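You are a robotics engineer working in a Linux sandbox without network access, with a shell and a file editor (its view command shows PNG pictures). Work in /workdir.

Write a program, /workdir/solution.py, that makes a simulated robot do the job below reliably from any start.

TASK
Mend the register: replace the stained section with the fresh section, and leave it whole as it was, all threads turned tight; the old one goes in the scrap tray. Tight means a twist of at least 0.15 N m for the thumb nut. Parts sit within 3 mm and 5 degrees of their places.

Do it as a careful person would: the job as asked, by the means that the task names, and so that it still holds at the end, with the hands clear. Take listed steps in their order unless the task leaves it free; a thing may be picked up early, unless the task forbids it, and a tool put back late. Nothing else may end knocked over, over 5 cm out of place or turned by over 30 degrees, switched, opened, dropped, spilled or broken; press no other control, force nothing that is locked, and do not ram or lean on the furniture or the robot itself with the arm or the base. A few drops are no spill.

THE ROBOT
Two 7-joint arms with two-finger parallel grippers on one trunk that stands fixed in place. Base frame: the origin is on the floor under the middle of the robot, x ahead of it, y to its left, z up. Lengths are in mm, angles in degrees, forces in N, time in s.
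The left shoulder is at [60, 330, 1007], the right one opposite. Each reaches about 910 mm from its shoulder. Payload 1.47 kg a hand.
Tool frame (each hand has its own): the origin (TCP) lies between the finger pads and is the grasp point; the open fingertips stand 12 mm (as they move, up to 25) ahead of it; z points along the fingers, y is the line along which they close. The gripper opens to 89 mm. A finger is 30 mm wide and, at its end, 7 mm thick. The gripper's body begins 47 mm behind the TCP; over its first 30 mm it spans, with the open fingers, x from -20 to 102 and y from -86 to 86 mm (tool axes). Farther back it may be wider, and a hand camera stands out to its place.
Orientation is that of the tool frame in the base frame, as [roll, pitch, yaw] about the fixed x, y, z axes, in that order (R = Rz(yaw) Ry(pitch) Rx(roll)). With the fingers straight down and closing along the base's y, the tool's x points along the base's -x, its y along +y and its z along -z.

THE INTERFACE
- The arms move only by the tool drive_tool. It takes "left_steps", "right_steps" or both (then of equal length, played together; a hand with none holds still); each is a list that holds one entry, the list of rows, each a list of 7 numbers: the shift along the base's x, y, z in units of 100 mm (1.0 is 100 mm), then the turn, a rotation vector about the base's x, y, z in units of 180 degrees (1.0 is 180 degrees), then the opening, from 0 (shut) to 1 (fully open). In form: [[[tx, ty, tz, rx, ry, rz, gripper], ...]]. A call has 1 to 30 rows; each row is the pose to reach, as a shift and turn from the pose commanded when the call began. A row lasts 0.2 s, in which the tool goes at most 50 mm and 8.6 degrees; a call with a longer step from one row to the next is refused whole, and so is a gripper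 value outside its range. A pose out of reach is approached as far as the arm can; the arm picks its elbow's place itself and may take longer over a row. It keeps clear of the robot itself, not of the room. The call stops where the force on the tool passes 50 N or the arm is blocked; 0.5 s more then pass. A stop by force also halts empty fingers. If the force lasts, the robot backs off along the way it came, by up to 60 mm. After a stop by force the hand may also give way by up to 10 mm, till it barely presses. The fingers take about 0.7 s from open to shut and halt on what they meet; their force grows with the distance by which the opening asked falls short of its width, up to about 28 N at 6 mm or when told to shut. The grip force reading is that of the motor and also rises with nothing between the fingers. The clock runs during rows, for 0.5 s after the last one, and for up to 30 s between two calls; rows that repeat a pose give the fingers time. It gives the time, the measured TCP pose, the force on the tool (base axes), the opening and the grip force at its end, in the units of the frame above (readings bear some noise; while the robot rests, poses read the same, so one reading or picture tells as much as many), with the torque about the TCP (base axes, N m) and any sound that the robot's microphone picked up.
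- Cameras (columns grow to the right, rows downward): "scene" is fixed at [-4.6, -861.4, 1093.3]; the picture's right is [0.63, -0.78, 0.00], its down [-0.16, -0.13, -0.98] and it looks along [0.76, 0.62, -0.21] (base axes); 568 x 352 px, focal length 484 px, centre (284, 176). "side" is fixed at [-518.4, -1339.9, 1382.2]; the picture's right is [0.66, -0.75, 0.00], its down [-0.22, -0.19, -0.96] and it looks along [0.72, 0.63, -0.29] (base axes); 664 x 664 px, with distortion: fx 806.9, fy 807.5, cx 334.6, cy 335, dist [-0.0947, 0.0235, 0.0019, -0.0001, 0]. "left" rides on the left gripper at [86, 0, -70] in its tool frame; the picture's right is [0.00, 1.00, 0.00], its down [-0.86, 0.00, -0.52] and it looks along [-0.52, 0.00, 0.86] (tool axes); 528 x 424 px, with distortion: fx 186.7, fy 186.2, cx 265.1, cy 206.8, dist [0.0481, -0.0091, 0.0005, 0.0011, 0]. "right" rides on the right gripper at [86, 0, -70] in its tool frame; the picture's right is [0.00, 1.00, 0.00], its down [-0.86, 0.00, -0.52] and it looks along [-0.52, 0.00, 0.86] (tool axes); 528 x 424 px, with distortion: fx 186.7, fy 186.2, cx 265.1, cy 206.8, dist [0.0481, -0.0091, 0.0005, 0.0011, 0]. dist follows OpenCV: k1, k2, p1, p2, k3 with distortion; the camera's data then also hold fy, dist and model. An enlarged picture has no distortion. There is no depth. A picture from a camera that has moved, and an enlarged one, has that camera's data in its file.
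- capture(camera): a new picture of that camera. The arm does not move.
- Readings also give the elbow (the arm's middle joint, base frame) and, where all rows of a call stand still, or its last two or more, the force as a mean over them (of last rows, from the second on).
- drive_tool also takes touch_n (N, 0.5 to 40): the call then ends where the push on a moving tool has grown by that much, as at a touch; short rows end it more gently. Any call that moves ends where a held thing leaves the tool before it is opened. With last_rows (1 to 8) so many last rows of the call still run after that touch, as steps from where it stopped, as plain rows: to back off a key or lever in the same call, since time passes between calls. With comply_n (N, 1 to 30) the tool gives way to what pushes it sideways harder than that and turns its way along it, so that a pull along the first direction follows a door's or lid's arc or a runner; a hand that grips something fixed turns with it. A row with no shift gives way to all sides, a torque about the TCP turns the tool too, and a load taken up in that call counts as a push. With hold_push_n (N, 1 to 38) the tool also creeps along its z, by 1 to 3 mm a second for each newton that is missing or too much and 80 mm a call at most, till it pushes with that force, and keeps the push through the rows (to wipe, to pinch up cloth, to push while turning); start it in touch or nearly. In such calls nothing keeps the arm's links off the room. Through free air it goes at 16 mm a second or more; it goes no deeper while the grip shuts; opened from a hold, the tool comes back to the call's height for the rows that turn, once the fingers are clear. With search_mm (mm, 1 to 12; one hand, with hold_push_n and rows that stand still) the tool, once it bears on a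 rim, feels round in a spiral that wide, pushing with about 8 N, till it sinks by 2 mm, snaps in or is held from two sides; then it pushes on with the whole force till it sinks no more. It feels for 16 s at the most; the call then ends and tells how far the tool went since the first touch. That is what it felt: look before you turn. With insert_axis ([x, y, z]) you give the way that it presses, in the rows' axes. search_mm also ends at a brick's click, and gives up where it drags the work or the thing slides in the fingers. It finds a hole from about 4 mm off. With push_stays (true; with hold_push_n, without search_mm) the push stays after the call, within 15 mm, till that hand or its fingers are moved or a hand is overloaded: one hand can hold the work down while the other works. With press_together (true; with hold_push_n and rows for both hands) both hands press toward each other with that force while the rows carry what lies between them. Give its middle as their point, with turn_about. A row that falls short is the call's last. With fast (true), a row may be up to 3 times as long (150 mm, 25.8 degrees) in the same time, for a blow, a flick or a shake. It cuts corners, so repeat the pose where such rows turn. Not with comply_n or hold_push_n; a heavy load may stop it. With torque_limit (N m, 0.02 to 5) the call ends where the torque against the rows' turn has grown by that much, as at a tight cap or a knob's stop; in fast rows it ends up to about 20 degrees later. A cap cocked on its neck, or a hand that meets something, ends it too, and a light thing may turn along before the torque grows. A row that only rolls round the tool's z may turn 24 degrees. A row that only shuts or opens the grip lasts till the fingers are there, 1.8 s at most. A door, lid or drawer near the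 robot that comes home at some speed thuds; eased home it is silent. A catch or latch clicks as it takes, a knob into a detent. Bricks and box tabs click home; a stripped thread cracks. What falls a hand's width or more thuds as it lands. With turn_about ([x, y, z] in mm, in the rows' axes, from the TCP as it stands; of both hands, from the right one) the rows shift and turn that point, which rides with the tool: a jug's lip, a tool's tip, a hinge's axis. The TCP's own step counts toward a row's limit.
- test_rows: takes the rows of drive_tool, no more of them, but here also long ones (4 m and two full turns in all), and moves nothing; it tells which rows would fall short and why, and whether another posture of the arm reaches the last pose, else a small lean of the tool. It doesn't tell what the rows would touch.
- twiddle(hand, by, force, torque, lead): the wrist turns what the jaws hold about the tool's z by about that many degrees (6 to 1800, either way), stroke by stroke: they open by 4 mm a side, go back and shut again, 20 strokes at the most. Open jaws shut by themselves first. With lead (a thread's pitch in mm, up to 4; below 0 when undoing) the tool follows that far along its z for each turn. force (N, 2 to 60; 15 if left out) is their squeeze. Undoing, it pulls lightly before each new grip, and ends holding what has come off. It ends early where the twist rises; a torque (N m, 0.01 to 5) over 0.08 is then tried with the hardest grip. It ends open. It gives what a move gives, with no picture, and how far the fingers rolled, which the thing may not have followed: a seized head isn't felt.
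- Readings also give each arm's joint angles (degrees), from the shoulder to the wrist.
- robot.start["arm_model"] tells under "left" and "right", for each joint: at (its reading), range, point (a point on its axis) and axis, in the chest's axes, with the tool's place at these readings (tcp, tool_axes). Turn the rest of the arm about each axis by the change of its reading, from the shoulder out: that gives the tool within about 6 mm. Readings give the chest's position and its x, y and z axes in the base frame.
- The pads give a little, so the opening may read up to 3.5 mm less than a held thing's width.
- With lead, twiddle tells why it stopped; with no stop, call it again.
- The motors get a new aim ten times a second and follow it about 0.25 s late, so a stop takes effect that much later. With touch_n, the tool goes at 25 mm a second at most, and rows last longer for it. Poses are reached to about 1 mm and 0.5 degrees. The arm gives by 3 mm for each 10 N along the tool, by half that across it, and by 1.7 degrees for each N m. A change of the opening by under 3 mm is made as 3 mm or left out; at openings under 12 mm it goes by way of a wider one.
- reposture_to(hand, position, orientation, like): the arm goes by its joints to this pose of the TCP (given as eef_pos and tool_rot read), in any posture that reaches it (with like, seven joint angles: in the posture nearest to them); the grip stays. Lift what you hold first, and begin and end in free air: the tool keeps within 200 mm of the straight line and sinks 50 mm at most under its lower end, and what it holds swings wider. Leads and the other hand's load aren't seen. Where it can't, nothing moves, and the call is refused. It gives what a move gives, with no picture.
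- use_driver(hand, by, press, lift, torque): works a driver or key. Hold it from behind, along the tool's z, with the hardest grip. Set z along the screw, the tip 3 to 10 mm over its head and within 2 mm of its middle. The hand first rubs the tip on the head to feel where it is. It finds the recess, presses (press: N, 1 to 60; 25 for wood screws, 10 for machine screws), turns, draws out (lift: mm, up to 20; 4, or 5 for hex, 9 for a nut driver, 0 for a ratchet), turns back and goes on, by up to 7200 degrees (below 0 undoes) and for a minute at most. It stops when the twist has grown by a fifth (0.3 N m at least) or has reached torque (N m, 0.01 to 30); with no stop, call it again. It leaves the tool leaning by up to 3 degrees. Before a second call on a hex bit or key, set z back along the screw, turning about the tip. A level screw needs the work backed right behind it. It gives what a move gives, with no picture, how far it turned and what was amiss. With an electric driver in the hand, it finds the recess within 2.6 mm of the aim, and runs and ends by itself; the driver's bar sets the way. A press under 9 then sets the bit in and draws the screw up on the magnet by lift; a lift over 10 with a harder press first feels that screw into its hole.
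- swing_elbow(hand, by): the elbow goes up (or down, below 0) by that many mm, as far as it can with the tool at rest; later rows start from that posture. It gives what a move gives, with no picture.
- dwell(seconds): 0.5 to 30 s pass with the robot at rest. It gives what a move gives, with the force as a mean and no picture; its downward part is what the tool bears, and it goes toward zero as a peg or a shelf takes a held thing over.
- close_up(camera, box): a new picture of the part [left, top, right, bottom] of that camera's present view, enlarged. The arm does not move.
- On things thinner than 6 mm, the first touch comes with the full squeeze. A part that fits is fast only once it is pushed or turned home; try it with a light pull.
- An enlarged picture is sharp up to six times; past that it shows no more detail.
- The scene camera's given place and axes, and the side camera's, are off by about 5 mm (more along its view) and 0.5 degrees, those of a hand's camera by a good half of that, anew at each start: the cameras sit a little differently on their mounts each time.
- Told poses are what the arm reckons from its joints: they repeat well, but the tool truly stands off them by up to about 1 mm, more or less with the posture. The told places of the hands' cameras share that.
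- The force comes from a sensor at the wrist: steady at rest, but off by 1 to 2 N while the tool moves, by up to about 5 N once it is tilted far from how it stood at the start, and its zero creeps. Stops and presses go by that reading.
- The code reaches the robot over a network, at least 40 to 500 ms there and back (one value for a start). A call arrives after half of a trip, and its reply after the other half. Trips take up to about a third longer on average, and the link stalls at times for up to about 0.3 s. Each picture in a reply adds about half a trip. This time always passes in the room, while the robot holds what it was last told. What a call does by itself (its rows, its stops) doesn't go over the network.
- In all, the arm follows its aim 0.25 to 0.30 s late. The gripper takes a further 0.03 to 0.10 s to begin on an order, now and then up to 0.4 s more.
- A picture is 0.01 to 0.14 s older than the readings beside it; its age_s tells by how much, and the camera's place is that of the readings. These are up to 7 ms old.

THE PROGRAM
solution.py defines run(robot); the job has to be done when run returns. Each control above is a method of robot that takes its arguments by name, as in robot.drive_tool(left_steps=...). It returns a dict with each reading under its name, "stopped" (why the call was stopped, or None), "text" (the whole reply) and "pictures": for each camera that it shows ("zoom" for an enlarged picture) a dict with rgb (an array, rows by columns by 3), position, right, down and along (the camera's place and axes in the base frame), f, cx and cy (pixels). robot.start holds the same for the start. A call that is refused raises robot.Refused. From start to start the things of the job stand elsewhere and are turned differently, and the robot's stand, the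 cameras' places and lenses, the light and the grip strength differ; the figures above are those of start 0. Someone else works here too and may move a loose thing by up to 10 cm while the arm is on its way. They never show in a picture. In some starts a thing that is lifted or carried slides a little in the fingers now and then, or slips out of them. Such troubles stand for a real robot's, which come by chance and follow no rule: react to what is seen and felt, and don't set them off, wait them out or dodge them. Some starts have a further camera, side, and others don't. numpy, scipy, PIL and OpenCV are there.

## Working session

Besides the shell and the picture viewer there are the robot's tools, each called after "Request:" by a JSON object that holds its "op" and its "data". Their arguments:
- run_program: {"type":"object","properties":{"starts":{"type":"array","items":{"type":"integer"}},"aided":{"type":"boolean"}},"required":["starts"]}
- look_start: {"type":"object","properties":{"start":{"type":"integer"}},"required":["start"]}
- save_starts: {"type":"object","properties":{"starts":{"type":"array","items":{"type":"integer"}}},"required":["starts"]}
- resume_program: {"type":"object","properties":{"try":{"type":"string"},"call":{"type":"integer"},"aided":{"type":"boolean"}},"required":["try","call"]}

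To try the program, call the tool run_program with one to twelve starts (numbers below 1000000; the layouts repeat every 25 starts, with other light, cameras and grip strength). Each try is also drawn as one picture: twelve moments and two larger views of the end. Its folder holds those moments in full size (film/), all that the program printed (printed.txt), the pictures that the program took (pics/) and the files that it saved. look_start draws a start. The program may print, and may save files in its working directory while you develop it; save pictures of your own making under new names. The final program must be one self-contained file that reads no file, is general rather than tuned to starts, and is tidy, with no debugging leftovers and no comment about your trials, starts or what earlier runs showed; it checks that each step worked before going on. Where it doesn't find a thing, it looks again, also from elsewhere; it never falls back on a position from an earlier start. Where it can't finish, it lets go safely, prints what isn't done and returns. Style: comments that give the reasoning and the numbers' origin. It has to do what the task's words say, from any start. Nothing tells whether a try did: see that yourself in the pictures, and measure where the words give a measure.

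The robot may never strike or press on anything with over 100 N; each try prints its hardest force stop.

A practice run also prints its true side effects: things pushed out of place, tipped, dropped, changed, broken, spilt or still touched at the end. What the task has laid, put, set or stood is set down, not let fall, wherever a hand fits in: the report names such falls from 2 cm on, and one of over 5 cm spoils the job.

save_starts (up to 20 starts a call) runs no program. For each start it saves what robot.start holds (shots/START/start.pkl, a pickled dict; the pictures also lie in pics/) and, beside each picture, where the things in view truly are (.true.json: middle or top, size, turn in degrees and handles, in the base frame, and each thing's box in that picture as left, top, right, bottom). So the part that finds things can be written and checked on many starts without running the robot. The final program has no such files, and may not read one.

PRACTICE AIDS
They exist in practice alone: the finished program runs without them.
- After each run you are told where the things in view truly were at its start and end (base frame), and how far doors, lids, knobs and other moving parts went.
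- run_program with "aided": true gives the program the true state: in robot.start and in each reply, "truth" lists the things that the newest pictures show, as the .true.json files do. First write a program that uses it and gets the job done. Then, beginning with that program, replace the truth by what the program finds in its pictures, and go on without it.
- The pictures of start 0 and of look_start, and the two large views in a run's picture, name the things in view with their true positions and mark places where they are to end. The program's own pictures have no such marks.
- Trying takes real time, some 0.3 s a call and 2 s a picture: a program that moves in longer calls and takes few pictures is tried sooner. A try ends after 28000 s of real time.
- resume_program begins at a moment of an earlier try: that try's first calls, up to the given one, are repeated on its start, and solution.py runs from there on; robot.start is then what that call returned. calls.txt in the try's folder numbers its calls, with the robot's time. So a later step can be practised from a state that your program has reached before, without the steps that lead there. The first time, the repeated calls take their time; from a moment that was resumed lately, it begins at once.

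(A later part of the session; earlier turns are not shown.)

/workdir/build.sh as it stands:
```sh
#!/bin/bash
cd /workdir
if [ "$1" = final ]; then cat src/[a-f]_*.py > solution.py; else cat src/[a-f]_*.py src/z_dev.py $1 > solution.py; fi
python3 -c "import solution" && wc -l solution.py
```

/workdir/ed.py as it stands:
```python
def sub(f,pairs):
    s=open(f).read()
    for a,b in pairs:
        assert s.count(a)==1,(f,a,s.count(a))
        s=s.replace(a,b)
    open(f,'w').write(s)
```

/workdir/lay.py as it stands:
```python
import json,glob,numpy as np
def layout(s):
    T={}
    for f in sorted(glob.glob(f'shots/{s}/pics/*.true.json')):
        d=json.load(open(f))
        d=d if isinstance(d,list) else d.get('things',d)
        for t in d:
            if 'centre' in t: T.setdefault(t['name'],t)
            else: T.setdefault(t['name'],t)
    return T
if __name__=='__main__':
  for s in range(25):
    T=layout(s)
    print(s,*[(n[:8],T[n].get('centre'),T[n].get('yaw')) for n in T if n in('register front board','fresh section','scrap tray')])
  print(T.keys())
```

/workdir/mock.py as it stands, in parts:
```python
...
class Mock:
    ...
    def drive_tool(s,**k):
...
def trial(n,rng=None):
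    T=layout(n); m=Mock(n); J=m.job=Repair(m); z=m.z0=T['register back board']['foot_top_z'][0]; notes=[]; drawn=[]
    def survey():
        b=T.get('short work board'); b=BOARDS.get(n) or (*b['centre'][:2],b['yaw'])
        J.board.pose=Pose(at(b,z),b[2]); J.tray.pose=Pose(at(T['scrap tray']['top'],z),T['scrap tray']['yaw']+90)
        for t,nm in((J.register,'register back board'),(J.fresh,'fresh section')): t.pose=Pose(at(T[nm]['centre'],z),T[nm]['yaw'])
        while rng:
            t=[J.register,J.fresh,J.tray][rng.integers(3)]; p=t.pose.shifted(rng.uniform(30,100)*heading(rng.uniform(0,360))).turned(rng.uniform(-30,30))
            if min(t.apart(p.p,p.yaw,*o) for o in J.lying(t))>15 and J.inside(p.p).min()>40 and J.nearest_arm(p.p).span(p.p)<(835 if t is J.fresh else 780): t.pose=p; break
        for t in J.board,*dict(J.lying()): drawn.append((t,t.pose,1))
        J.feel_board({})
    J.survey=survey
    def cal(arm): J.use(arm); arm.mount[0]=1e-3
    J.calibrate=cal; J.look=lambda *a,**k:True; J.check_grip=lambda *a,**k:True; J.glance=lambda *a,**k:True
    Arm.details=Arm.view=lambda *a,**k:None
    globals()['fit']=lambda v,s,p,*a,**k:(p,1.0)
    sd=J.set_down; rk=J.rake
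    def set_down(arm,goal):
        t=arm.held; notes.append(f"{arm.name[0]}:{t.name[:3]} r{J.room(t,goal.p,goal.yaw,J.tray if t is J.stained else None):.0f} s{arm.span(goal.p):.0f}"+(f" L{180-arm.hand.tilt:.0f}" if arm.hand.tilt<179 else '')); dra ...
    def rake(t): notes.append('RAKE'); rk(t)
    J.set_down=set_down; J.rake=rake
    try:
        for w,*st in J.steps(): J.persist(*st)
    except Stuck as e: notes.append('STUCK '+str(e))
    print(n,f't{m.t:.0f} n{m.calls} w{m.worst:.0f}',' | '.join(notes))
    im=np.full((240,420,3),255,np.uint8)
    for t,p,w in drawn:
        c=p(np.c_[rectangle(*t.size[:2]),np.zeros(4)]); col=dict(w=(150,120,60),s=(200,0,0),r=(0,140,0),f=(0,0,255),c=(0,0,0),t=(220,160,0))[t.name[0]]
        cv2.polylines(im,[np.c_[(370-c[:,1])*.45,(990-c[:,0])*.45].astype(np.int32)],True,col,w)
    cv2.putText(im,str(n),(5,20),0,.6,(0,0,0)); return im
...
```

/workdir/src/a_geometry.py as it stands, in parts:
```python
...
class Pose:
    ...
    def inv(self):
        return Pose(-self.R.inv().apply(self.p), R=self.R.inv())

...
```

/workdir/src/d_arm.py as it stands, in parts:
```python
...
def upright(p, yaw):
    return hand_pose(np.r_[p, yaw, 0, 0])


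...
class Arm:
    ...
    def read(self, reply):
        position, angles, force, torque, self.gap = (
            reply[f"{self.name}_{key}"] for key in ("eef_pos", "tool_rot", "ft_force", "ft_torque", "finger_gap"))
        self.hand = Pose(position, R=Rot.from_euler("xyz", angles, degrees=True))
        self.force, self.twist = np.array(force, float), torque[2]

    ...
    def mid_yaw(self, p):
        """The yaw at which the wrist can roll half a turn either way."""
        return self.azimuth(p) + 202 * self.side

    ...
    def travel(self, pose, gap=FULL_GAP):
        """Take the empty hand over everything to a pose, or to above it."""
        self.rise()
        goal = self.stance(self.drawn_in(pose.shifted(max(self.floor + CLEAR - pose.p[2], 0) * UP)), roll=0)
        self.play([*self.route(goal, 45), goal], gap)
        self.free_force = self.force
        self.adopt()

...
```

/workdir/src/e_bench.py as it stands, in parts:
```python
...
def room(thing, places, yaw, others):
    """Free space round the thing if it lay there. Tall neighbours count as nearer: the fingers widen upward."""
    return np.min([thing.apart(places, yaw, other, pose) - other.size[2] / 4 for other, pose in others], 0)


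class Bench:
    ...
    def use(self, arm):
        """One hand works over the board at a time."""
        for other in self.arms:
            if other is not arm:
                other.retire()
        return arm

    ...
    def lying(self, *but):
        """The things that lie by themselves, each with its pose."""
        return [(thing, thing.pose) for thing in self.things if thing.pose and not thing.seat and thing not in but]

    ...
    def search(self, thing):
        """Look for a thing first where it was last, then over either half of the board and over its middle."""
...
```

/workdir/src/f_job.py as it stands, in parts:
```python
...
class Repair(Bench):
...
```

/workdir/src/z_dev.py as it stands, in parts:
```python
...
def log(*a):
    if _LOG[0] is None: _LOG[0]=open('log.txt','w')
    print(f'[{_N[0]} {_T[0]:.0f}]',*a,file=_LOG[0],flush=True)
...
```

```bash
        self.approach(tray, lambda: self.overhead(self.nearest_arm(tray.pose.p), tray))
        goals = [tray.pose.turned(turn).shifted(TRAY_FLOOR * UP) for turn in (0, 180)]
        if stained.seat:
            stained.pose = self.register.pose * stained.seat
        if not self.scrapped():
            self.fetch(stained, goals, lean=30)
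            arm, goal = self.pick(stained, goals)
            if not tray.pose.close_to(goals[0], 12, 6):
                raise Mishap("the scrap tray has been moved")
            self.set_down(arm, goal)
            self.look(arm, tray)
        if not self.scrapped():
            raise Mishap("the stained section is not in the scrap tray")

    # ---- putting together

    def measure_posts(self, arm, indices):
        """Refine the register's pose by its posts, on which the layers lie with 0.8 mm of play."""
        posts = [self.posts[k] for k in indices]
        views = arm.details([self.post(k, (self.posts[k].z + POST_TOP) / 2) for k in indices])
        pose, share = fit(views, posts, self.register.pose, 0, SNUG if len(posts) > 1 else np.r_[SNUG[:5], 0.01])
        if share >= FOUND:
            self.register.pose = pose
        return share

    def sight_posts(self, arm, seat, aside, indices):
        """Hold the load beside its seat, so that the camera sees past it, and measure the posts."""
        register = self.register
        for _ in range(3):
            before = register.pose
            hand = before * Pose([0, aside[1], 0]) * seat * arm.grip.inv() * Pose([-aside[0], 0, 0])
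            self.carry(arm, hand * arm.grip)
            register.lost = not self.look(arm, register)
            if register.lost or not self.workable():
                break
            if register.pose.close_to(before, 10, 10):
                return self.measure_posts(arm, indices)
        raise Mishap("the register is not where it stood")

    def slip_over_posts(self, arm, goal):
        """Lower the held part over the posts to its goal. Where it bears on a tip, it feels round in widening circles."""
        part = arm.held
        self.carry(arm, goal)
        self.check_grip(arm)
        if part not in self.nuts:
            pose = arm.hand * arm.grip
            pose, share = fit(arm.details(pose(POSTS + part.size[2] * UP)), part.shape[-2:], pose, 0, SNUG)
            if share >= FOUND:
                arm.grip = arm.hand.inv() * pose
        pose = goal * arm.grip.inv()
        on_tips = pose.p[2] + arm.floor + POST_TOP - goal.p[2]
        arm.settle(Pose(at(pose.p, on_tips + 4), R=pose.R), 0.3)
        centre = arm.stance(pose)
        arm.lower(pose.p[2] - 3)
        for radius in 1.2, 2.0, 2.8:
            if arm.hand.p[2] < on_tips - 2.5:
                break
            ring = [np.r_[at(centre, arm.aim[2]) + radius * heading(angle), centre[3:]] for angle in range(0, 400, 40)]
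            arm.play(ring, hold_push_n=4)
        if on_tips - 2.5 > arm.hand.p[2] > pose.p[2] + 1.5:
            arm.lower(pose.p[2] - 3)
        if arm.hand.p[2] > min(on_tips - 2, pose.p[2] + 4):
            raise Mishap(f"the {part.name} does not go over the posts")

    def put_plate_on(self, plate, height):
        self.draw_up_register()
        seat = Pose(height * UP)
        self.fetch(plate, [self.register.pose * seat])
        arm, _ = self.pick(plate, [self.register.pose * seat])
        self.sight_posts(arm, seat, (50, 60), (0, 1))
        self.slip_over_posts(arm, self.register.pose * seat)
        self.let_go(arm)
        self.reseat(plate, seat)
        if not self.look(arm, self.register) or self.measure_posts(arm, (0, 1)) < 0.35:
            self.reseat(plate, None)
            plate.lost = True
            raise Mishap(f"the posts do not show through the {plate.name}")

    def start_nut(self, nut):
        """Set the nut on the plain end of its post and give it its first turn."""
        index = self.nuts.index(nut)
        place = at(POSTS[index], NUT_FREE)
        goals = [self.register.pose * Pose(place, turn) for turn in (0, 120, 240)]
        self.fetch(nut, goals)
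        arm, _ = self.pick(nut, goals)
        # With the pads in line with the register, the camera sees all of it past the fingers.
        yaw = arm.mid_yaw(self.post(index, 0))
        yaw += wrap(self.register.pose.yaw + 90 - yaw, 180)
        seat = Pose(place, (upright(place, yaw) * arm.grip).yaw - self.register.pose.yaw)
        self.sight_posts(arm, seat, (60, 0), [index])
        seat = seat.turned(np.clip(self.stroke_start(arm, -1) - arm.aim[3], 0, STROKE))
        self.slip_over_posts(arm, self.register.pose * seat)
        arm.held = None
        self.reseat(nut, seat)
        self.turn_nut(arm, nut, -STROKE, sink=1.5)
        return arm

    def put_nut_on(self, nut):
        self.draw_up_register()
        if nut.seat:
            self.feel_nut(nut)
        arm = self.reach_for(nut)[0] if nut.seat else self.start_nut(nut)
        axis, snug = self.register.pose(nut.seat.p), False
        for _ in range(18):     # twice the strokes that the thread is long
            self.regrip(arm, nut, axis, -1)
            if snug and self.wrench_nut(arm, nut, -STROKE / 2, 4.5, torque_limit=TIGHT):
                break
            snug = not snug and self.turn_nut(arm, nut, -STROKE, sink=1.0, torque_limit=SEATED)
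        else:
            raise Mishap("a thumb nut does not come tight")
        self.clear_hands()
        self.feel_nut(nut)
        if nut.lost or nut.seat.p[2] > NUT_SEAT + 2:
            self.take_nut_off(nut)
            raise Mishap("a thumb nut was not down on the cover")

    def steps(self):
        return [("look over the bench", self.survey),
                ("bring the register within reach", self.draw_up_register),
                *((f"calibrate the {arm.name} camera", self.calibrate, arm) for arm in self.arms),
                ("bring the fresh section within reach", self.lay_out),
                ("take the first nut off", self.take_nut_off, self.nuts[0]),
                ("take the second nut off", self.take_nut_off, self.nuts[1]),
                ("take the cover off", self.take_cover_off),
                ("put the stained section in the scrap tray", self.scrap_stained),
                ("put the fresh section in", self.put_plate_on, self.fresh, SECTION_SEAT),
                ("put the cover on", self.put_plate_on, self.cover, COVER_SEAT),
                ("screw the first nut tight", self.put_nut_on, self.nuts[0]),
                ("screw the second nut tight", self.put_nut_on, self.nuts[1]),
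                ("put the register back", self.put_back)]


def run(robot):
    job = Repair(robot)
    steps = job.steps()
    try:
        while steps:
            job.persist(*steps[0][1:])
            steps.pop(0)
        print("The register is mended.")
    except Stuck as reason:
        print(f"Giving up, because {reason}. Not done: {'; '.join(step[0] for step in steps)}.")
    job.withdraw()
E
python3 - <<'E'
def sub(f,pairs):
    s=open(f).read()
    for a,b in pairs:
        assert s.count(a)==1,(f,a,s.count(a))
        s=s.replace(a,b)
    open(f,'w').write(s)
open('/workdir/ed.py','w').write('''def sub(f,pairs):
    s=open(f).read()
    for a,b in pairs:
        assert s.count(a)==1,(f,a,s.count(a))
        s=s.replace(a,b)
    open(f,'w').write(s)
''')
sub('src/a_geometry.py',[('from itertools import','from contextlib import suppress\nfrom itertools import')])
sub('src/b_things.py',[('THREAD_LENGTH = 6.5         # a nut comes free this far over its seat; the post\'s end is plain','NUT_FREE = NUT_SEAT + 6.5   # here a nut leaves the thread; the post\'s end is plain')])
sub('src/c_vision.py',[('MOUNT = np','SNUG = np.array([1, 1, 0.01, 0.01, 0.01, 0.7])      # known but for the play on the posts\nMOUNT = np'),
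('clutter reaches about half\n','clutter reaches about half\nSURE = 0.76                 # share that a long thing cannot show by its long sides alone\n')])
sub('src/z_dev.py',[("    v=_view(s,*a,**k); v.n=_N[0]\n","    v=_view(s,*a,**k); v.n=_N[0]; open('views.txt','a').write(f'{v.n} ')\n")])
sub('mock.py',[("J.lying(t))>15","J.lying(t))>15"),("min(t.apart(p.p,p.yaw,o) for","min(t.apart(p.p,p.yaw,*o) for"),
("        for t in J.board,*J.lying(): drawn.append((t,t.pose,1))\n","        for t in J.board,*dict(J.lying()): drawn.append((t,t.pose,1))\n        J.feel_board({})\n"),
("J.verify=lambda *a,**k:True","J.glance=lambda *a,**k:True"),
("        if g==0: g=23 if (arm.held in J.nuts or o[a+'_finger_gap']<53) else 55","        if g==0: g=23 if (arm.held in J.nuts or o[a+'_finger_gap']<53) else 55"),
])
E
./build.sh && time python3 mock.py 2>&1 | cut -c1-200
```

```text
1480 solution.py
Traceback (most recent call last):
  File "/workdir/mock.py", line 72, in <module>
    ims=[trial(n,rng) for n in range(25)]
         ~~~~~^^^^^^^
  File "/workdir/mock.py", line 62, in trial
    for w,*st in J.steps(): J.persist(*st)
                            ~~~~~~~~~^^^^^
  File "<string>", line 1094, in persist
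  File "<string>", line 1154, in draw_up_register
  File "<string>", line 1032, in shift_to
  File "/workdir/mock.py", line 58, in set_down
    t=arm.held; notes.append(f"{arm.name[0]}:{t.name[:3]} r{J.room(t,goal.p,goal.yaw,J.tray if t is J.stained else None):.0f} s{arm.span(goal.p):.0f}"+(f" L{180-arm.hand.tilt:.0f}" if arm.hand.tilt<17
                                                            ^^^^^^
AttributeError: 'Repair' object has no attribute 'room'. Did you mean: 'robot'?
real	0m0.721s
user	0m0.857s
sys	0m0.045s
```

```bash
cd /workdir && python3 - <<'E'
from ed import sub
sub('mock.py',[("J.room(t,goal.p,goal.yaw,J.tray if t is J.stained else None)","room(t,goal.p,goal.yaw,J.lying(t,J.tray if t is J.stained else None))"),
("""    ims=[trial(n,rng) for n in range(25)]
""","""    from multiprocessing import Pool
    ims=Pool(4).starmap(trial,[(n,rng and np.random.default_rng(int(sys.argv[1])*100+n)) for n in range(25)])
"""),("' | '.join(notes))","' | '.join(notes),flush=True)")])
E
nproc; export OMP_NUM_THREADS=1; time python3 mock.py 2>&1 | sort -n | cut -c1-200
```

```text
2
0 t578 n258 w640 r:reg r131 s639 | RAKE | r:fre r40 s671 L20 | l:thu r38 s689 | r:thu r41 s607 | r:cov r42 s525 | r:sta r87 s684 | r:reg r128 s657
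1 t518 n226 w635 l:fre r60 s676 L15 | l:thu r39 s526 | r:thu r42 s512 | r:cov r24 s699 | r:sta r61 s575
2 t566 n250 w639 l:reg r41 s646 | RAKE | RAKE | l:thu r20 s699 | r:thu r40 s588 | l:cov r39 s589 | r:sta r57 s702 | l:reg r139 s696
3 t543 n244 w634 l:reg r56 s633 | l:thu r40 s573 | r:thu r40 s563 | l:cov r27 s695 | r:sta r69 s737 L10 | l:reg r105 s684
4 t538 n242 w633 l:reg r41 s605 | l:thu r36 s640 | l:thu r37 s679 | l:cov r42 s541 | r:sta r61 s641 | l:reg r90 s617
5 t534 n231 w639 RAKE | RAKE | RAKE | l:thu r41 s578 | r:thu r35 s556 | r:cov r13 s694 | r:sta r41 s648
6 t569 n250 w639 l:reg r21 s648 | RAKE | RAKE | RAKE | l:thu r23 s698 | l:thu r11 s701 | l:cov r19 s597 | r:sta r39 s652 | l:reg r111 s696
7 t559 n255 w627 l:reg r41 s602 | r:fre r41 s672 L5 | r:thu r27 s675 | r:thu r40 s513 | l:cov r40 s674 | r:sta r73 s649 | l:reg r243 s657
8 t523 n234 w634 l:fre r40 s674 L15 | l:thu r44 s604 | r:thu r40 s544 | l:cov r41 s528 | r:sta r73 s715 L5
9 t561 n251 w619 r:reg r40 s630 | l:fre r41 s673 L10 | l:thu r37 s539 | r:thu r42 s545 | r:cov r36 s688 | r:sta r64 s666 | r:reg r56 s659
10 t536 n239 w642 r:reg r78 s636 | l:thu r38 s679 | r:thu r42 s550 | l:cov r39 s544 | r:sta r80 s710 | r:reg r66 s707
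11 t555 n249 w633 r:reg r40 s635 | l:fre r43 s674 L5 | l:thu r41 s525 | r:thu r42 s591 | r:cov r38 s693 | r:sta r65 s698 | r:reg r39 s669
12 t521 n229 w637 l:fre r49 s675 L15 | l:thu r40 s540 | r:thu r41 s657 | r:cov r41 s504 | r:sta r72 s679
13 t555 n249 w639 r:reg r89 s634 | RAKE | l:thu r40 s587 | r:thu r44 s573 | r:cov r40 s675 | r:sta r66 s670 | r:reg r122 s668
14 t563 n257 w635 r:reg r41 s635 | l:fre r40 s674 L10 | l:thu r40 s532 | r:thu r43 s570 | r:cov r40 s677 | r:sta r66 s670 | r:reg r58 s635
15 t556 n250 w640 l:reg r42 s632 | r:fre r31 s697 L10 | l:thu r40 s674 | l:thu r41 s676 | l:cov r42 s555 | r:sta r58 s680 | l:reg r233 s572
16 t566 n262 w639 r:fre r41 s507 | r:reg r56 s634 | l:thu r40 s669 | r:thu r42 s583 | r:cov r41 s674 | r:sta r73 s662 | r:reg r65 s674
17 t541 n241 w638 l:reg r56 s633 | l:thu r41 s668 | r:thu r42 s546 | l:cov r40 s542 | r:sta r69 s715 L5 | l:reg r263 s559
18 t532 n233 w637 r:reg r52 s632 | l:thu r21 s685 | l:thu r22 s697 | l:cov r40 s553 | r:sta r95 s707 | r:reg r54 s707
19 t557 n251 w640 r:reg r62 s630 | l:fre r40 s698 L10 | l:thu r40 s586 | r:thu r41 s672 | r:cov r40 s674 | r:sta r70 s543 | r:reg r51 s661
20 t569 n255 w639 l:reg r82 s632 | r:fre r11 s665 L15 | l:thu r44 s571 | r:thu r40 s532 | l:cov r41 s674 | r:sta r42 s714 L5 | l:reg r257 s624
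21 t550 n250 w636 l:reg r39 s577 | RAKE | RAKE | l:thu r40 s589 | l:thu r36 s531 | l:cov r17 s699 | r:sta r43 s621 | l:reg r85 s636
22 t560 n248 w639 r:reg r104 s639 | r:fre r26 s675 L25 | l:thu r14 s579 | r:thu r40 s533 | l:cov r23 s699 | r:sta r56 s576 | r:reg r63 s671
23 t534 n238 w634 r:reg r41 s590 | l:thu r41 s538 | r:thu r40 s541 | r:cov r39 s675 | r:sta r70 s702 | r:reg r32 s655
24 t567 n257 w640 r:reg r67 s632 | r:fre r40 s672 L30 | l:thu r43 s567 | r:thu r43 s567 | l:cov r40 s673 | r:sta r67 s720 L5 | r:reg r86 s698
real	0m38.184s
user	1m12.529s
sys	0m0.546s
```

Request:
{"op": "run_program", "data": {"starts": [0,9,2,5,16,21], "aided": true}}

```text
start 0: the program ran to its end; ended at 880 s after 539 calls; force stops 0; side effects: none; picture: runs/011_start0/film.png
truly, at the start (base frame, mm): register back board middle [698.0, -174.0, 778.0], turned -47.0 degrees; blue section middle [699.0, -174.0, 759.0], turned -47.0 degrees; pink section middle [699.0, -174.0, 768.0], turned -47.0 degrees; yellow section middle [699.0, -174.0, 777.0], turned -47.0 degrees; fresh section middle [803.0, 20.0, 751.0], turned 85.0 degrees; register front board middle [698.0, -174.0, 794.0], turned -47.0 degrees; thumb nut middle [672.0, -123.0, 804.0], turned -47.0 degrees; thumb nut middle [748.0, -203.0, 804.0], turned -47.0 degrees; stained section middle [699.0, -174.0, 786.0], turned -47.0 degrees; scrap tray top [735.0, -441.0, 751.0], turned -98.0 degrees
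truly, at the end (base frame, mm): register back board middle [628.0, 9.0, 778.0], turned 93.0 degrees; blue section middle [628.0, 9.0, 759.0], turned 94.0 degrees; pink section middle [628.0, 9.0, 768.0], turned 94.0 degrees; yellow section middle [628.0, 9.0, 777.0], turned 94.0 degrees; fresh section middle [628.0, 9.0, 786.0], turned 94.0 degrees; register front board middle [628.0, 9.0, 794.0], turned 93.0 degrees; thumb nut middle [615.0, -46.0, 804.0], turned -116.0 degrees; thumb nut middle [643.0, -139.0, 752.0], turned 176.0 degrees; stained section middle [734.0, -441.0, 755.0], turned 171.0 degrees; scrap tray top [735.0, -441.0, 751.0], turned -98.0 degrees; scrap tray middle [735.0, -441.0, 759.0], turned -98.0 degrees; short work board middle [719.0, -206.0, 742.0], turned -98.0 degrees
Setback: the fresh section does not go over the posts.
Setback: the cover does not go over the posts.
Setback: the thumb nut is not between the fingers.
Setback: the thumb nut is not between the fingers.
Setback: the thumb nut is not between the fingers.
Setback: the thumb nut is not between the fingers.
Setback: the thumb nut is not between the fingers.
Setback: the thumb nut is not between the fingers.
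Giving up, because the thumb nut is not between the fingers. Not done: screw the first nut tight; screw the second nut tight; put the register back.
sim 880.4 calls 539 real 1268

start 9: the program ran to its end; ended at 756 s after 378 calls; force stops 0; side effects: none; picture: runs/011_start9/film.png
truly, at the start (base frame, mm): register back board middle [663.0, -65.0, 772.0], turned -113.0 degrees; blue section middle [664.0, -66.0, 753.0], turned -113.0 degrees; pink section middle [664.0, -66.0, 762.0], turned -113.0 degrees; yellow section middle [664.0, -66.0, 771.0], turned -113.0 degrees; fresh section middle [753.0, 85.0, 745.0], turned 9.0 degrees; register front board middle [663.0, -65.0, 789.0], turned -113.0 degrees; thumb nut middle [699.0, -21.0, 798.0], turned -113.0 degrees; thumb nut middle [657.0, -122.0, 798.0], turned -113.0 degrees; stained section middle [664.0, -66.0, 780.0], turned -113.0 degrees; scrap tray top [724.0, -273.0, 745.0], turned -95.0 degrees; scrap tray middle [724.0, -273.0, 753.0], turned -95.0 degrees; short work board middle [694.0, -39.0, 736.0], turned -95.0 degrees
truly, at the end (base frame, mm): register back board middle [600.0, 0.0, 772.0], turned -88.0 degrees; blue section middle [600.0, 0.0, 753.0], turned -88.0 degrees; pink section middle [600.0, 0.0, 762.0], turned -88.0 degrees; yellow section middle [600.0, 0.0, 771.0], turned -88.0 degrees; fresh section middle [706.0, 146.0, 745.0], turned -21.0 degrees; register front board middle [711.0, -86.0, 745.0], turned -89.0 degrees; thumb nut middle [582.0, 228.0, 746.0], turned -170.0 degrees; thumb nut middle [582.0, -160.0, 746.0], turned 177.0 degrees; stained section middle [599.0, 0.0, 796.0], turned -90.0 degrees; scrap tray top [724.0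, -273.0, 745.0], turned -95.0 degrees; scrap tray middle [724.0, -273.0, 753.0], turned -95.0 degrees
Setback: the fresh section slipped out of the fingers.
Setback: the stained section slipped out of the fingers.
Setback: the stained section is not to be seen.
Setback: the stained section is not to be seen.
Setback: the stained section is not to be seen.
Setback: the stained section is not to be seen.
Setback: the stained section is not to be seen.
Giving up, because the stained section is not to be seen. Not done: put the stained section in the scrap tray; put the fresh section in; put the cover on; screw the first nut tight; screw the second nut tight; put the register back.
sim 755.7 calls 378 real 993

start 2: the program ran to its end; ended at 707 s after 487 calls; force stops 0; side effects: none; picture: runs/011_start2/film.png
truly, at the start (base frame, mm): register back board middle [736.0, 163.0, 789.0], turned -112.0 degrees; blue section middle [737.0, 163.0, 771.0], turned -112.0 degrees; pink section middle [737.0, 163.0, 780.0], turned -112.0 degrees; yellow section middle [737.0, 163.0, 788.0], turned -112.0 degrees; fresh section middle [864.0, 184.0, 763.0], turned -85.0 degrees; register front board middle [736.0, 163.0, 806.0], turned -112.0 degrees; thumb nut middle [772.0, 208.0, 815.0], turned -112.0 degrees; thumb nut middle [731.0, 107.0, 815.0], turned -112.0 degrees; stained section middle [737.0, 163.0, 797.0], turned -112.0 degrees; scrap tray top [748.0, -188.0, 762.0], turned 17.0 degrees
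truly, at the end (base frame, mm): register back board middle [624.0, 38.0, 789.0], turned -89.0 degrees; blue section middle [624.0, 38.0, 771.0], turned -89.0 degrees; pink section middle [624.0, 38.0, 780.0], turned -89.0 degrees; yellow section middle [624.0, 38.0, 789.0], turned -89.0 degrees; fresh section middle [625.0, 38.0, 798.0], turned -89.0 degrees; register front board middle [656.0, -263.0, 762.0], turned -73.0 degrees; thumb nut middle [630.0, 196.0, 764.0], turned 174.0 degrees; thumb nut middle [625.0, -135.0, 764.0], turned 174.0 degrees; stained section middle [748.0, -188.0, 767.0], turned 107.0 degrees; scrap tray top [747.0, -189.0, 762.0], turned 17.0 degrees
Setback: the stained section is not in the scrap tray.
Setback: the fingers met something on their way to the stained section.
Setback: the register is not where it stood.
Setback: the register is not where it stood.
Setback: the register is not where it stood.
Setback: the register is not where it stood.
Setback: the register is not where it stood.
Setback: the register is not where it stood.
Giving up, because the register is not where it stood. Not done: put the cover on; screw the first nut tight; screw the second nut tight; put the register back.
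sim 707.3 calls 487 real 918

start 5: the program ran to its end; ended at 482 s after 316 calls; force stops 0; side effects: none; picture: runs/011_start5/film.png
truly, at the start (base frame, mm): register back board middle [629.0, -17.0, 778.0], turned -115.0 degrees; blue section middle [629.0, -18.0, 760.0], turned -115.0 degrees; pink section middle [629.0, -18.0, 769.0], turned -115.0 degrees; yellow section middle [629.0, -18.0, 778.0], turned -115.0 degrees; fresh section middle [829.0, 64.0, 752.0], turned -102.0 degrees; register front board middle [629.0, -17.0, 795.0], turned -115.0 degrees; thumb nut middle [667.0, 26.0, 805.0], turned -115.0 degrees; thumb nut middle [619.0, -74.0, 805.0], turned -115.0 degrees; stained section middle [629.0, -18.0, 787.0], turned -115.0 degrees; scrap tray top [700.0, -228.0, 751.0], turned -60.0 degrees
truly, at the end (base frame, mm): register back board middle [642.0, -12.0, 778.0], turned -115.0 degrees; blue section middle [642.0, -12.0, 760.0], turned -115.0 degrees; pink section middle [642.0, -12.0, 769.0], turned -115.0 degrees; yellow section middle [642.0, -12.0, 778.0], turned -116.0 degrees; fresh section middle [642.0, -11.0, 787.0], turned -114.0 degrees; register front board middle [704.0, 98.0, 751.0], turned -28.0 degrees; thumb nut middle [606.0, 107.0, 753.0], turned 144.0 degrees; thumb nut middle [575.0, -164.0, 753.0], turned 150.0 degrees; stained section middle [701.0, -228.0, 756.0], turned 29.0 degrees; scrap tray top [700.0, -228.0, 751.0], turned -60.0 degrees; scrap tray middle [700.0, -228.0, 760.0], turned -60.0 degrees
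Setback: the cover does not go over the posts.
Setback: the cover slipped out of the fingers.
Setback: the left hand does not get to its place.
Setback: the fingers met something on their way to the cover.
Setback: the left arm was stopped: stopped in row 1 (left hand): the held thing left the tool; the commanded pose is now the measured one.
Setback: the left hand does not get to its place.
Giving up, because the left hand does not get to its place. Not done: put the cover on; screw the first nut tight; screw the second nut tight; put the register back.
sim 481.5 calls 316 real 696

start 16: the program ran to its end; ended at 717 s after 488 calls; force stops 0; side effects: none; picture: runs/011_start16/film.png
truly, at the start (base frame, mm): register back board middle [722.0, -206.0, 786.0], turned -139.0 degrees; blue section middle [722.0, -207.0, 767.0], turned -139.0 degrees; pink section middle [722.0, -207.0, 776.0], turned -139.0 degrees; yellow section middle [722.0, -207.0, 785.0], turned -139.0 degrees; fresh section middle [609.0, -26.0, 759.0], turned 170.0 degrees; register front board middle [722.0, -206.0, 803.0], turned -139.0 degrees; thumb nut middle [774.0, -182.0, 812.0], turned -139.0 degrees; thumb nut middle [691.0, -254.0, 812.0], turned -139.0 degrees; stained section middle [722.0, -207.0, 794.0], turned -139.0 degrees; scrap tray top [717.0, -408.0, 759.0], turned -95.0 degrees; short work board middle [687.0, -174.0, 750.0], turned -95.0 degrees; scrap tray middle [717.0, -408.0, 767.0], turned -95.0 degrees
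truly, at the end (base frame, mm): register back board middle [604.0, 0.0, 786.0], turned -88.0 degrees; blue section middle [605.0, 0.0, 767.0], turned -88.0 degrees; pink section middle [605.0, 0.0, 776.0], turned -88.0 degrees; yellow section middle [605.0, 0.0, 785.0], turned -88.0 degrees; fresh section middle [604.0, 1.0, 794.0], turned -88.0 degrees; register front board middle [653.0, 49.0, 777.0], turned -88.0 degrees; thumb nut middle [696.0, 107.0, 760.0], turned -170.0 degrees; thumb nut middle [640.0, -265.0, 760.0], turned 176.0 degrees; stained section middle [717.0, -407.0, 763.0], turned 175.0 degrees; scrap tray top [717.0, -408.0, 759.0], turned -95.0 degrees; scrap tray middle [717.0, -408.0, 767.0], turned -95.0 degrees; short work board middle [687.0, -174.0, 750.0], turned -95.0 degrees
Setback: the fresh section slipped out of the fingers.
Setback: the fresh section slipped out of the fingers.
Setback: the cover does not go over the posts.
Setback: the cover does not go over the posts.
Setback: the cover slipped out of the fingers.
Setback: the cover is not to be seen.
Setback: the cover is not to be seen.
Setback: the cover is not to be seen.
Giving up, because the cover is not to be seen. Not done: put the cover on; screw the first nut tight; screw the second nut tight; put the register back.
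sim 716.9 calls 488 real 934

start 21: the program ran to its end; ended at 739 s after 473 calls; force stops 0; side effects: none; picture: runs/011_start21/film.png
truly, at the start (base frame, mm): register back board middle [668.0, 145.0, 784.0], turned -56.0 degrees; blue section middle [668.0, 146.0, 766.0], turned -56.0 degrees; pink section middle [668.0, 146.0, 775.0], turned -56.0 degrees; yellow section middle [668.0, 146.0, 784.0], turned -56.0 degrees; fresh section middle [840.0, 269.0, 758.0], turned 94.0 degrees; register front board middle [668.0, 145.0, 801.0], turned -56.0 degrees; thumb nut middle [650.0, 200.0, 811.0], turned -56.0 degrees; thumb nut middle [712.0, 109.0, 811.0], turned -56.0 degrees; stained section middle [668.0, 146.0, 793.0], turned -56.0 degrees; scrap tray top [650.0, -135.0, 757.0], turned -147.0 degrees; scrap tray middle [650.0, -135.0, 766.0], turned -147.0 degrees
truly, at the end (base frame, mm): register back board middle [668.0, 143.0, 784.0], turned -56.0 degrees; blue section middle [668.0, 143.0, 766.0], turned -56.0 degrees; pink section middle [668.0, 142.0, 775.0], turned -55.0 degrees; yellow section middle [668.0, 142.0, 784.0], turned -55.0 degrees; fresh section middle [668.0, 142.0, 793.0], turned -56.0 degrees; register front board middle [668.0, 142.0, 801.0], turned -56.0 degrees; thumb nut middle [650.0, 197.0, 811.0], turned -113.0 degrees; thumb nut middle [712.0, 106.0, 811.0], turned -60.0 degrees; stained section middle [651.0, -136.0, 762.0], turned 123.0 degrees; scrap tray top [650.0, -135.0, 757.0], turned -147.0 degrees; scrap tray middle [650.0, -135.0, 766.0], turned -147.0 degrees
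Setback: the scrap tray is not to be seen.
Setback: the scrap tray is not to be seen.
Setback: the scrap tray is not to be seen.
Setback: the scrap tray is not to be seen.
Setback: the scrap tray is not to be seen.
Setback: the cover slipped out of the fingers.
Setback: the thumb nut is not between the fingers.
The register is mended.
sim 739.4 calls 473 real 1110
```

```bash
cd /workdir && cat > ev <<'E'
#!/bin/bash
# ev run : steps and mishaps
for r in "$@"; do echo -n "$r: "; grep -h "STEP\|MISHAP" /workdir/runs/$r/log.txt | sed 's/^\[\([0-9]*\) [0-9]*\] STEP \([a-z_]*\).*/\1:\2/; s/^\[\([0-9]*\) [0-9]*\] MISHAP \(.\{0,48\}\).*/\1:!\2/; s/the //g' | tr '\n' ' '; echo; done
E
chmod +x ev; ./ev 011_start{0,9,2,5,16,21}; n=$(grep -m1 "does not go over" runs/011_start0/log.txt | sed 's/^\[\([0-9]*\).*/\1/'); W=175 ./lg 011_start0 $((n-19)) $n all | sed 's/slip_over_posts/sop/g; s/<put_plate_on//'
```

```text
011_start0: 0:survey 14:draw_up_register 34:calibrate 45:calibrate 57:lay_out 86:take_nut_off 128:take_nut_off 173:take_cover_off 195:scrap_stained 223:put_plate_on 250:!fresh section does not go over posts 292:put_plate_on 321:!cover does not go over posts 362:put_nut_on 402:!thumb nut is not between fingers 436:!thumb nut is not between fingers 460:!thumb nut is not between fingers 497:!thumb nut is not between fingers 516:!thumb nut is not between fingers 536:!thumb nut is not between fingers 
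011_start9: 0:survey 14:draw_up_register 36:calibrate 47:calibrate 60:lay_out 75:!fresh section slipped out of fingers 83:take_nut_off 130:take_nut_off 172:take_cover_off 190:scrap_stained 204:!stained section slipped out of fingers 241:!stained section is not to be seen 275:!stained section is not to be seen 309:!stained section is not to be seen 343:!stained section is not to be seen 377:!stained section is not to be seen 
011_start2: 0:survey 15:draw_up_register 36:calibrate 48:calibrate 61:lay_out 86:take_nut_off 129:take_nut_off 175:take_cover_off 195:scrap_stained 218:!stained section is not in scrap tray 246:!fingers met something on their way to st 250:put_plate_on 283:put_plate_on 301:!register is not where it stood 336:!register is not where it stood 367:!register is not where it stood 405:!register is not where it stood 437:!register is not where it stood 475:!register is not where it stood 
011_start5: 0:survey 15:draw_up_register 15:calibrate 28:calibrate 40:lay_out 79:take_nut_off 124:take_nut_off 168:take_cover_off 183:scrap_stained 205:put_plate_on 237:put_plate_on 264:!cover does not go over posts 266:!cover slipped out of fingers 281:!left hand does not get to its place 294:!fingers met something on their way to co 303:!left arm was stopped: stopped in row 1 (left 313:!left hand does not get to its place 
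011_start16: 0:survey 16:draw_up_register 64:calibrate 76:calibrate 88:lay_out 88:take_nut_off 132:take_nut_off 179:take_cover_off 196:scrap_stained 222:put_plate_on 236:!fresh section slipped out of fingers 262:!fresh section slipped out of fingers 298:put_plate_on 326:!cover does not go over posts 365:!cover does not go over posts 388:!cover slipped out of fingers 423:!cover is not to be seen 455:!cover is not to be seen 487:!cover is not to be seen 
011_start21: 0:survey 12:!scrap tray is not to be seen 24:!scrap tray is not to be seen 36:!scrap tray is not to be seen 48:!scrap tray is not to be seen 60:!scrap tray is not to be seen 74:draw_up_register 94:calibrate 106:calibrate 119:lay_out 139:take_nut_off 183:take_nut_off 227:take_cover_off 239:!cover slipped out of fingers 247:scrap_stained 273:put_plate_on 308:put_plate_on 339:put_nut_on 346:!thumb nut is not between fingers 403:put_nut_on 452:put_back 
[231 428] r fingers<pick 1 [712.1 -156.4 771.9] [-179.9 0.3 55.8] F [-0.2 0.8 0.3] T [-0.08 -0.04 -0.01] g 54.8 J7 -58.6 
[232 429] r lift<pick 3 {'touch_n': 10} [711.8 -155.9 783.7] [-179.9 0.3 55.8] F [-0.3 0.7 -0.6] T [-0.11 -0.03 0.0] g 54.8 J7 -58.3 
[233 429] TRUTH fresh section (712 -155 763) 56 0
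[233 429] fit check_grip<lift<pick [233] (712.1 -155.4 758.7 y55.8) -> (712.9 -155 758.7 y55.9 t0.4) q=1.00 
[233 429] fit check_grip<lift<pick [233] (712.9 -155 758.7 y55.9 t0.4) -> (712.9 -155 758.7 y55.9 t0.4) q=1.00 
[234 431] r carry<sight_posts 1 [711.6 -156 796.0] [-179.9 0.3 55.8] F [-0.7 0.5 -0.7] T [-0.07 -0.08 0.0] g 54.8 J7 -58.1 
[235 432] r carry<sight_posts 3 [712.4 -155.8 795.9] [179.3 0.2 -2.4] F [-0.6 0.9 -0.8] T [-0.12 -0.06 0.0] g 54.8 J7 -2.6 
[236 433] r carry<sight_posts 3 [711.8 -155.9 847.1] [179.4 0.2 -2.3] F [-0.5 0.4 -0.5] T [-0.06 -0.06 0.0] g 54.8 J7 -1.3 
[237 436] r carry<sight_posts 9 [666.3 40.2 846.6] [179.9 0.1 -88.4] F [-0.4 0.2 -0.4] T [-0.03 -0.04 0.0] g 54.8 J7 105.5 
[238 436] TRUTH fresh section (666 39 826) -88 0
[238 436] fit look<sight_posts [238] (630.6 0.6 746.9 y-88.3) -> (630.2 0.2 746.8 y-87.9) q=0.89 
[238 436] fit look<sight_posts [238] (630.2 0.2 746.8 y92.1) -> (631.1 0.4 746.8 y92.2) q=0.63 
[240 436] fit measure_posts<sight_posts [239 240] (630.2 0.2 746.8 y-87.9) -> (630.5 0.2 746.8 y-88.2) q=0.60 
[241 439] r carry<sop 2 [631 2.2 847.7] [179.9 -0.3 -88.2] F [-0.5 0.3 -0.7] T [-0.05 -0.06 0.0] g 54.8 J7 94.8 
[242 439] TRUTH fresh section (631 1 827) -88 1
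[242 439] fit check_grip<sop [242] (630.6 0.6 822.7 y-88.1 t0.4) -> (630.9 0.3 822.6 y-88.1 t0.4) q=1.00 
[242 439] fit check_grip<sop [242] (630.9 0.3 822.6 y-88.1 t0.4) -> (630.9 0.2 822.7 y-88.1 t0.4) q=0.97 
[244 439] fit sop [243 244] (630.9 0.2 822.7 y-88.1 t0.4) -> (630.8 0.2 822.7 y-88.1 t0.4) q=1.00 
[245 442] r settle<sop 1 [630.1 1.7 838.0] [179.9 -0.3 -88.3] F [0.1 0.8 -0.7] T [-0.12 0.05 0.0] g 54.8 J7 94.5 
[246 444] r settle<sop 1 [630.2 2.7 837.7] [180 0.4 -87.8] F [-0.6 0.5 -0.3] T [-0.09 -0.07 0.0] g 54.8 J7 93.7 
[247 445] r settle<sop 1 [631.2 1.7 838.9] [180 -0.4 -87.8] F [-0.8 0.3 -0.8] T [-0.05 -0.11 0.01] g 54.8 J7 94.2 
[248 446] r settle<sop 1 [629.6 2.2 837.6] [180 0.4 -87.8] F [-0.2 0.6 -0.4] T [-0.09 -0.01 0.0] g 54.8 J7 93.6 
[249 448] r lower<sop 9 {'touch_n': 3.0} [629.8 2.5 822.2] [-180 0.3 -87.8] F [-0.5 0.9 0.4] T [-0.15 -0.03 -0.01] g 54.8 J7 93.4 stopped in row 6 (ri
[250 449] r lower<sop 5 {'touch_n': 3.0} [629.8 2.4 822.1] [180 0.5 -87.8] F [-0.6 0.7 0.7] T [-0.1 -0.03 0.02] g 54.8 J7 93.3 stopped in row 2 (right
[250 449] MISHAP the fresh section does not go over the posts
```

```bash
cd /workdir && cat > sop.py <<'E'
import sys,re
for r in sys.argv[1:]:
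    L=open(f'runs/{r}/log.txt').read().split('\n'); floor=None; out=[]
    for l in L:
        if 'STATE' in l and floor is None: floor=float(re.search(r"\[\((\d+\.\d+)",l).group(1))
        if 'STEP put_' in l: print(' '.join(out)); out=[r[4:],l.split('STEP')[1][10:20]]
        if 'fit measure_posts' in l: out.append('P'+l.split('q=')[1].strip())
        if 'fit slip_over' in l: out.append('H'+l.split('q=')[1].strip())
        m=re.match(r'\[(\d+) \d+\]   ([lr]) (\w+)\S* (\d+) (\{.*\})? ?\[(.*?)\] \[(.*?)\] F \[(.*?)\]',l)
        if m and 'slip_over' in l and m.group(3)!='carry':
            if m.group(3)=='settle': out.append('s'); continue
            z=float(m.group(6).split(',')[2])-floor-(24.5 if 'plate' in l else 28.7)
            out.append(f"{m.group(1)}{m.group(2)}:{'low' if m.group(3)=='lower' else m.group(3)[:4]}={z:.1f}")
        if 'MISHAP' in l and out: out.append('!'+l.split('MISHAP')[1][-14:].replace(' ','_'))
    print(' '.join(out))
E
python3 sop.py 011_start{0,2,5,16,21} | sed 's/s s/ss/g; s/s s/ss/g'
```

```text
start0 _on fresh  P0.60 H1.00 ssss 249r:low=50.9 250r:low=50.8 !over_the_posts P0.57 H1.00 ssss 287r:low=35.0 P1.00
start0 _on cover  P0.97 H1.00 ssss 320r:low=49.9 321r:low=49.9 !over_the_posts P0.97 H1.00 ssss 357r:low=44.4 P0.89
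start0 n thumb nu P1.00 ssss 384l:low=59.7 !en_the_fingers !en_the_fingers !en_the_fingers !en_the_fingers !en_the_fingers !en_the_fingers

start2 _on fresh  P0.92 H1.00 sss 277l:low=35.6 278l:low=35.6 P0.93
start2 _on cover  !where_it_stood !where_it_stood !where_it_stood !where_it_stood !where_it_stood !where_it_stood

start5 _on fresh  P0.52 H1.00 ssss 232l:low=35.8 P0.93
start5 _on cover  P0.77 H1.00 ssss 263l:low=50.0 264l:low=49.9 !over_the_posts !of_the_fingers !t_to_its_place !y_to_the_cover !e_measured_one !t_to_its_place

start16 _on fresh  !of_the_fingers !of_the_fingers P0.87 H1.00 ssss 293r:low=35.4 P0.97
start16 _on cover  P0.81 H1.00 ssss 323r:low=61.9 324r:slip=62.0 325r:slip=62.8 326r:slip=63.2 !over_the_posts P0.91 H1.00 ssss 364r:low=50.4 365r:low=49.9 !over_the_posts !of_the_fingers !not_to_be_seen !not_to_be_seen !not_to_be_seen

start21 _on fresh  P0.96 H1.00 ssss 302l:low=51.6 303l:low=36.9 P0.97
start21 _on cover  P0.91 H1.00 ssss 333l:low=51.1 334l:low=45.6 P0.61
start21 n thumb nu !en_the_fingers P1.00 ssss 375l:low=58.2
start21 n thumb nu P1.00 ssss 423l:low=64.7 424l:slip=59.5
start21 
```

```bash
cd /workdir && cat > /tmp/x_small.py <<'E'

def _run(robot):
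    J=Repair(robot); arm=J.use(J.arms[0]); arm.floor=700
    P=upright([630,0,880],arm.mid_yaw(np.array([630,0,880.]))-90)
    arm.travel(P)
    last=[arm.hand,None]
    def go(d,n=1):
        d=np.array(d,float); row=np.r_[d[:3]/100,d[3:]/180,1].tolist()
        o=robot.r.drive_tool(right_steps=[[row]*n]); arm.read(o); j=np.array(o['right_joint angles'])
        m=np.r_[arm.hand.p-last[0].p,(arm.hand.R*last[0].R.inv()).as_rotvec(degrees=True)]
        log('X',n,d,m,j-last[1] if last[1] is not None else ''); last[:]=arm.hand,j
    E=np.eye(6)
    for k in range(4): go(0*E[0])
    for ax in (0,1,4,5):
        for s in (.3,.3,.3,.3,-.3,-.3,-.3,-.3,.6,-.6,.6,-.6): go(s*E[ax]*(1 if ax<3 else .5))
    for ax in (0,4):
        for s in (.6,-.6,.6,-.6): go(s*E[ax]*(1 if ax<3 else .5),8)
    for k in range(3):
        go(-4*E[2]); go(0*E[0],8)
E
./build.sh /tmp/x_small.py; W=150 ./lg 011_start21 0 14 | grep -v TRUTH; python3 tv.py 011_start21 3 4 7 8 11 12
```

```text
1499 solution.py
[0 0] STEP survey
[4 4] spot spot_from_afar<survey [3] (674.9 11.1 788.9 y92.3) q=0.91 1.0s
[4 4] spot spot_from_afar<survey [4] (677.1 37.4 786.9 y92.8) q=0.75 0.9s
[4 4] spot spot_from_afar<survey [3] (617.7 39 791.4 y124.1) q=0.55 0.3s
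[4 4] spot spot_from_afar<survey [4] (651.2 150.7 770.7 y-54.3) q=0.69 0.2s
[4 4] spot spot_from_afar<survey [3] (612.8 -133.1 791.4 y123.3) q=0.48 0.1s
[4 4] spot spot_from_afar<survey [4] (613.9 -100 789.6 y123.6) q=0.44 0.1s
[8 10] spot spot_from_afar<survey [7] (602.7 -121.4 793.2 y123.2) q=0.47 0.1s
[8 10] spot spot_from_afar<survey [8] (624.5 -91.7 785 y122.8) q=0.48 0.1s
[12 15] spot spot_from_afar<survey [11] (617.3 -145.2 792.4 y123.2) q=0.61 0.1s
[12 15] spot spot_from_afar<survey [12] (626.5 -110.3 784.8 y124) q=0.49 0.1s
[12 15] MISHAP the scrap tray is not to be seen
```

Request:
{"op": "run_program", "data": {"starts": [0], "aided": true}}

```text
start 0: the program ran to its end; ended at 88 s after 68 calls; force stops 0; side effects: none; picture: runs/012_start0/film.png
truly, at the start (base frame, mm): register back board middle [698.0, -174.0, 778.0], turned -47.0 degrees; blue section middle [699.0, -174.0, 759.0], turned -47.0 degrees; pink section middle [699.0, -174.0, 768.0], turned -47.0 degrees; yellow section middle [699.0, -174.0, 777.0], turned -47.0 degrees; fresh section middle [803.0, 20.0, 751.0], turned 85.0 degrees; register front board middle [698.0, -174.0, 794.0], turned -47.0 degrees; thumb nut middle [672.0, -123.0, 804.0], turned -47.0 degrees; thumb nut middle [748.0, -203.0, 804.0], turned -47.0 degrees; stained section middle [699.0, -174.0, 786.0], turned -47.0 degrees; scrap tray top [735.0, -441.0, 751.0], turned -98.0 degrees
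truly, at the end (base frame, mm): register back board middle [698.0, -174.0, 778.0], turned -47.0 degrees; blue section middle [699.0, -174.0, 759.0], turned -47.0 degrees; pink section middle [699.0, -174.0, 768.0], turned -47.0 degrees; yellow section middle [699.0, -174.0, 777.0], turned -47.0 degrees; fresh section middle [803.0, 20.0, 751.0], turned 85.0 degrees; register front board middle [698.0, -174.0, 794.0], turned -47.0 degrees; thumb nut middle [672.0, -123.0, 804.0], turned -47.0 degrees; thumb nut middle [748.0, -203.0, 804.0], turned -47.0 degrees; stained section middle [699.0, -174.0, 786.0], turned -47.0 degrees; scrap tray top [735.0, -441.0, 751.0], turned -98.0 degrees; short work board middle [718.0, -206.0, 742.0], turned -98.0 degrees; laundry basket middle [1059.0, -90.0, 793.0], turned -97.0 degrees
sim 7.5 calls 2 real 53
```

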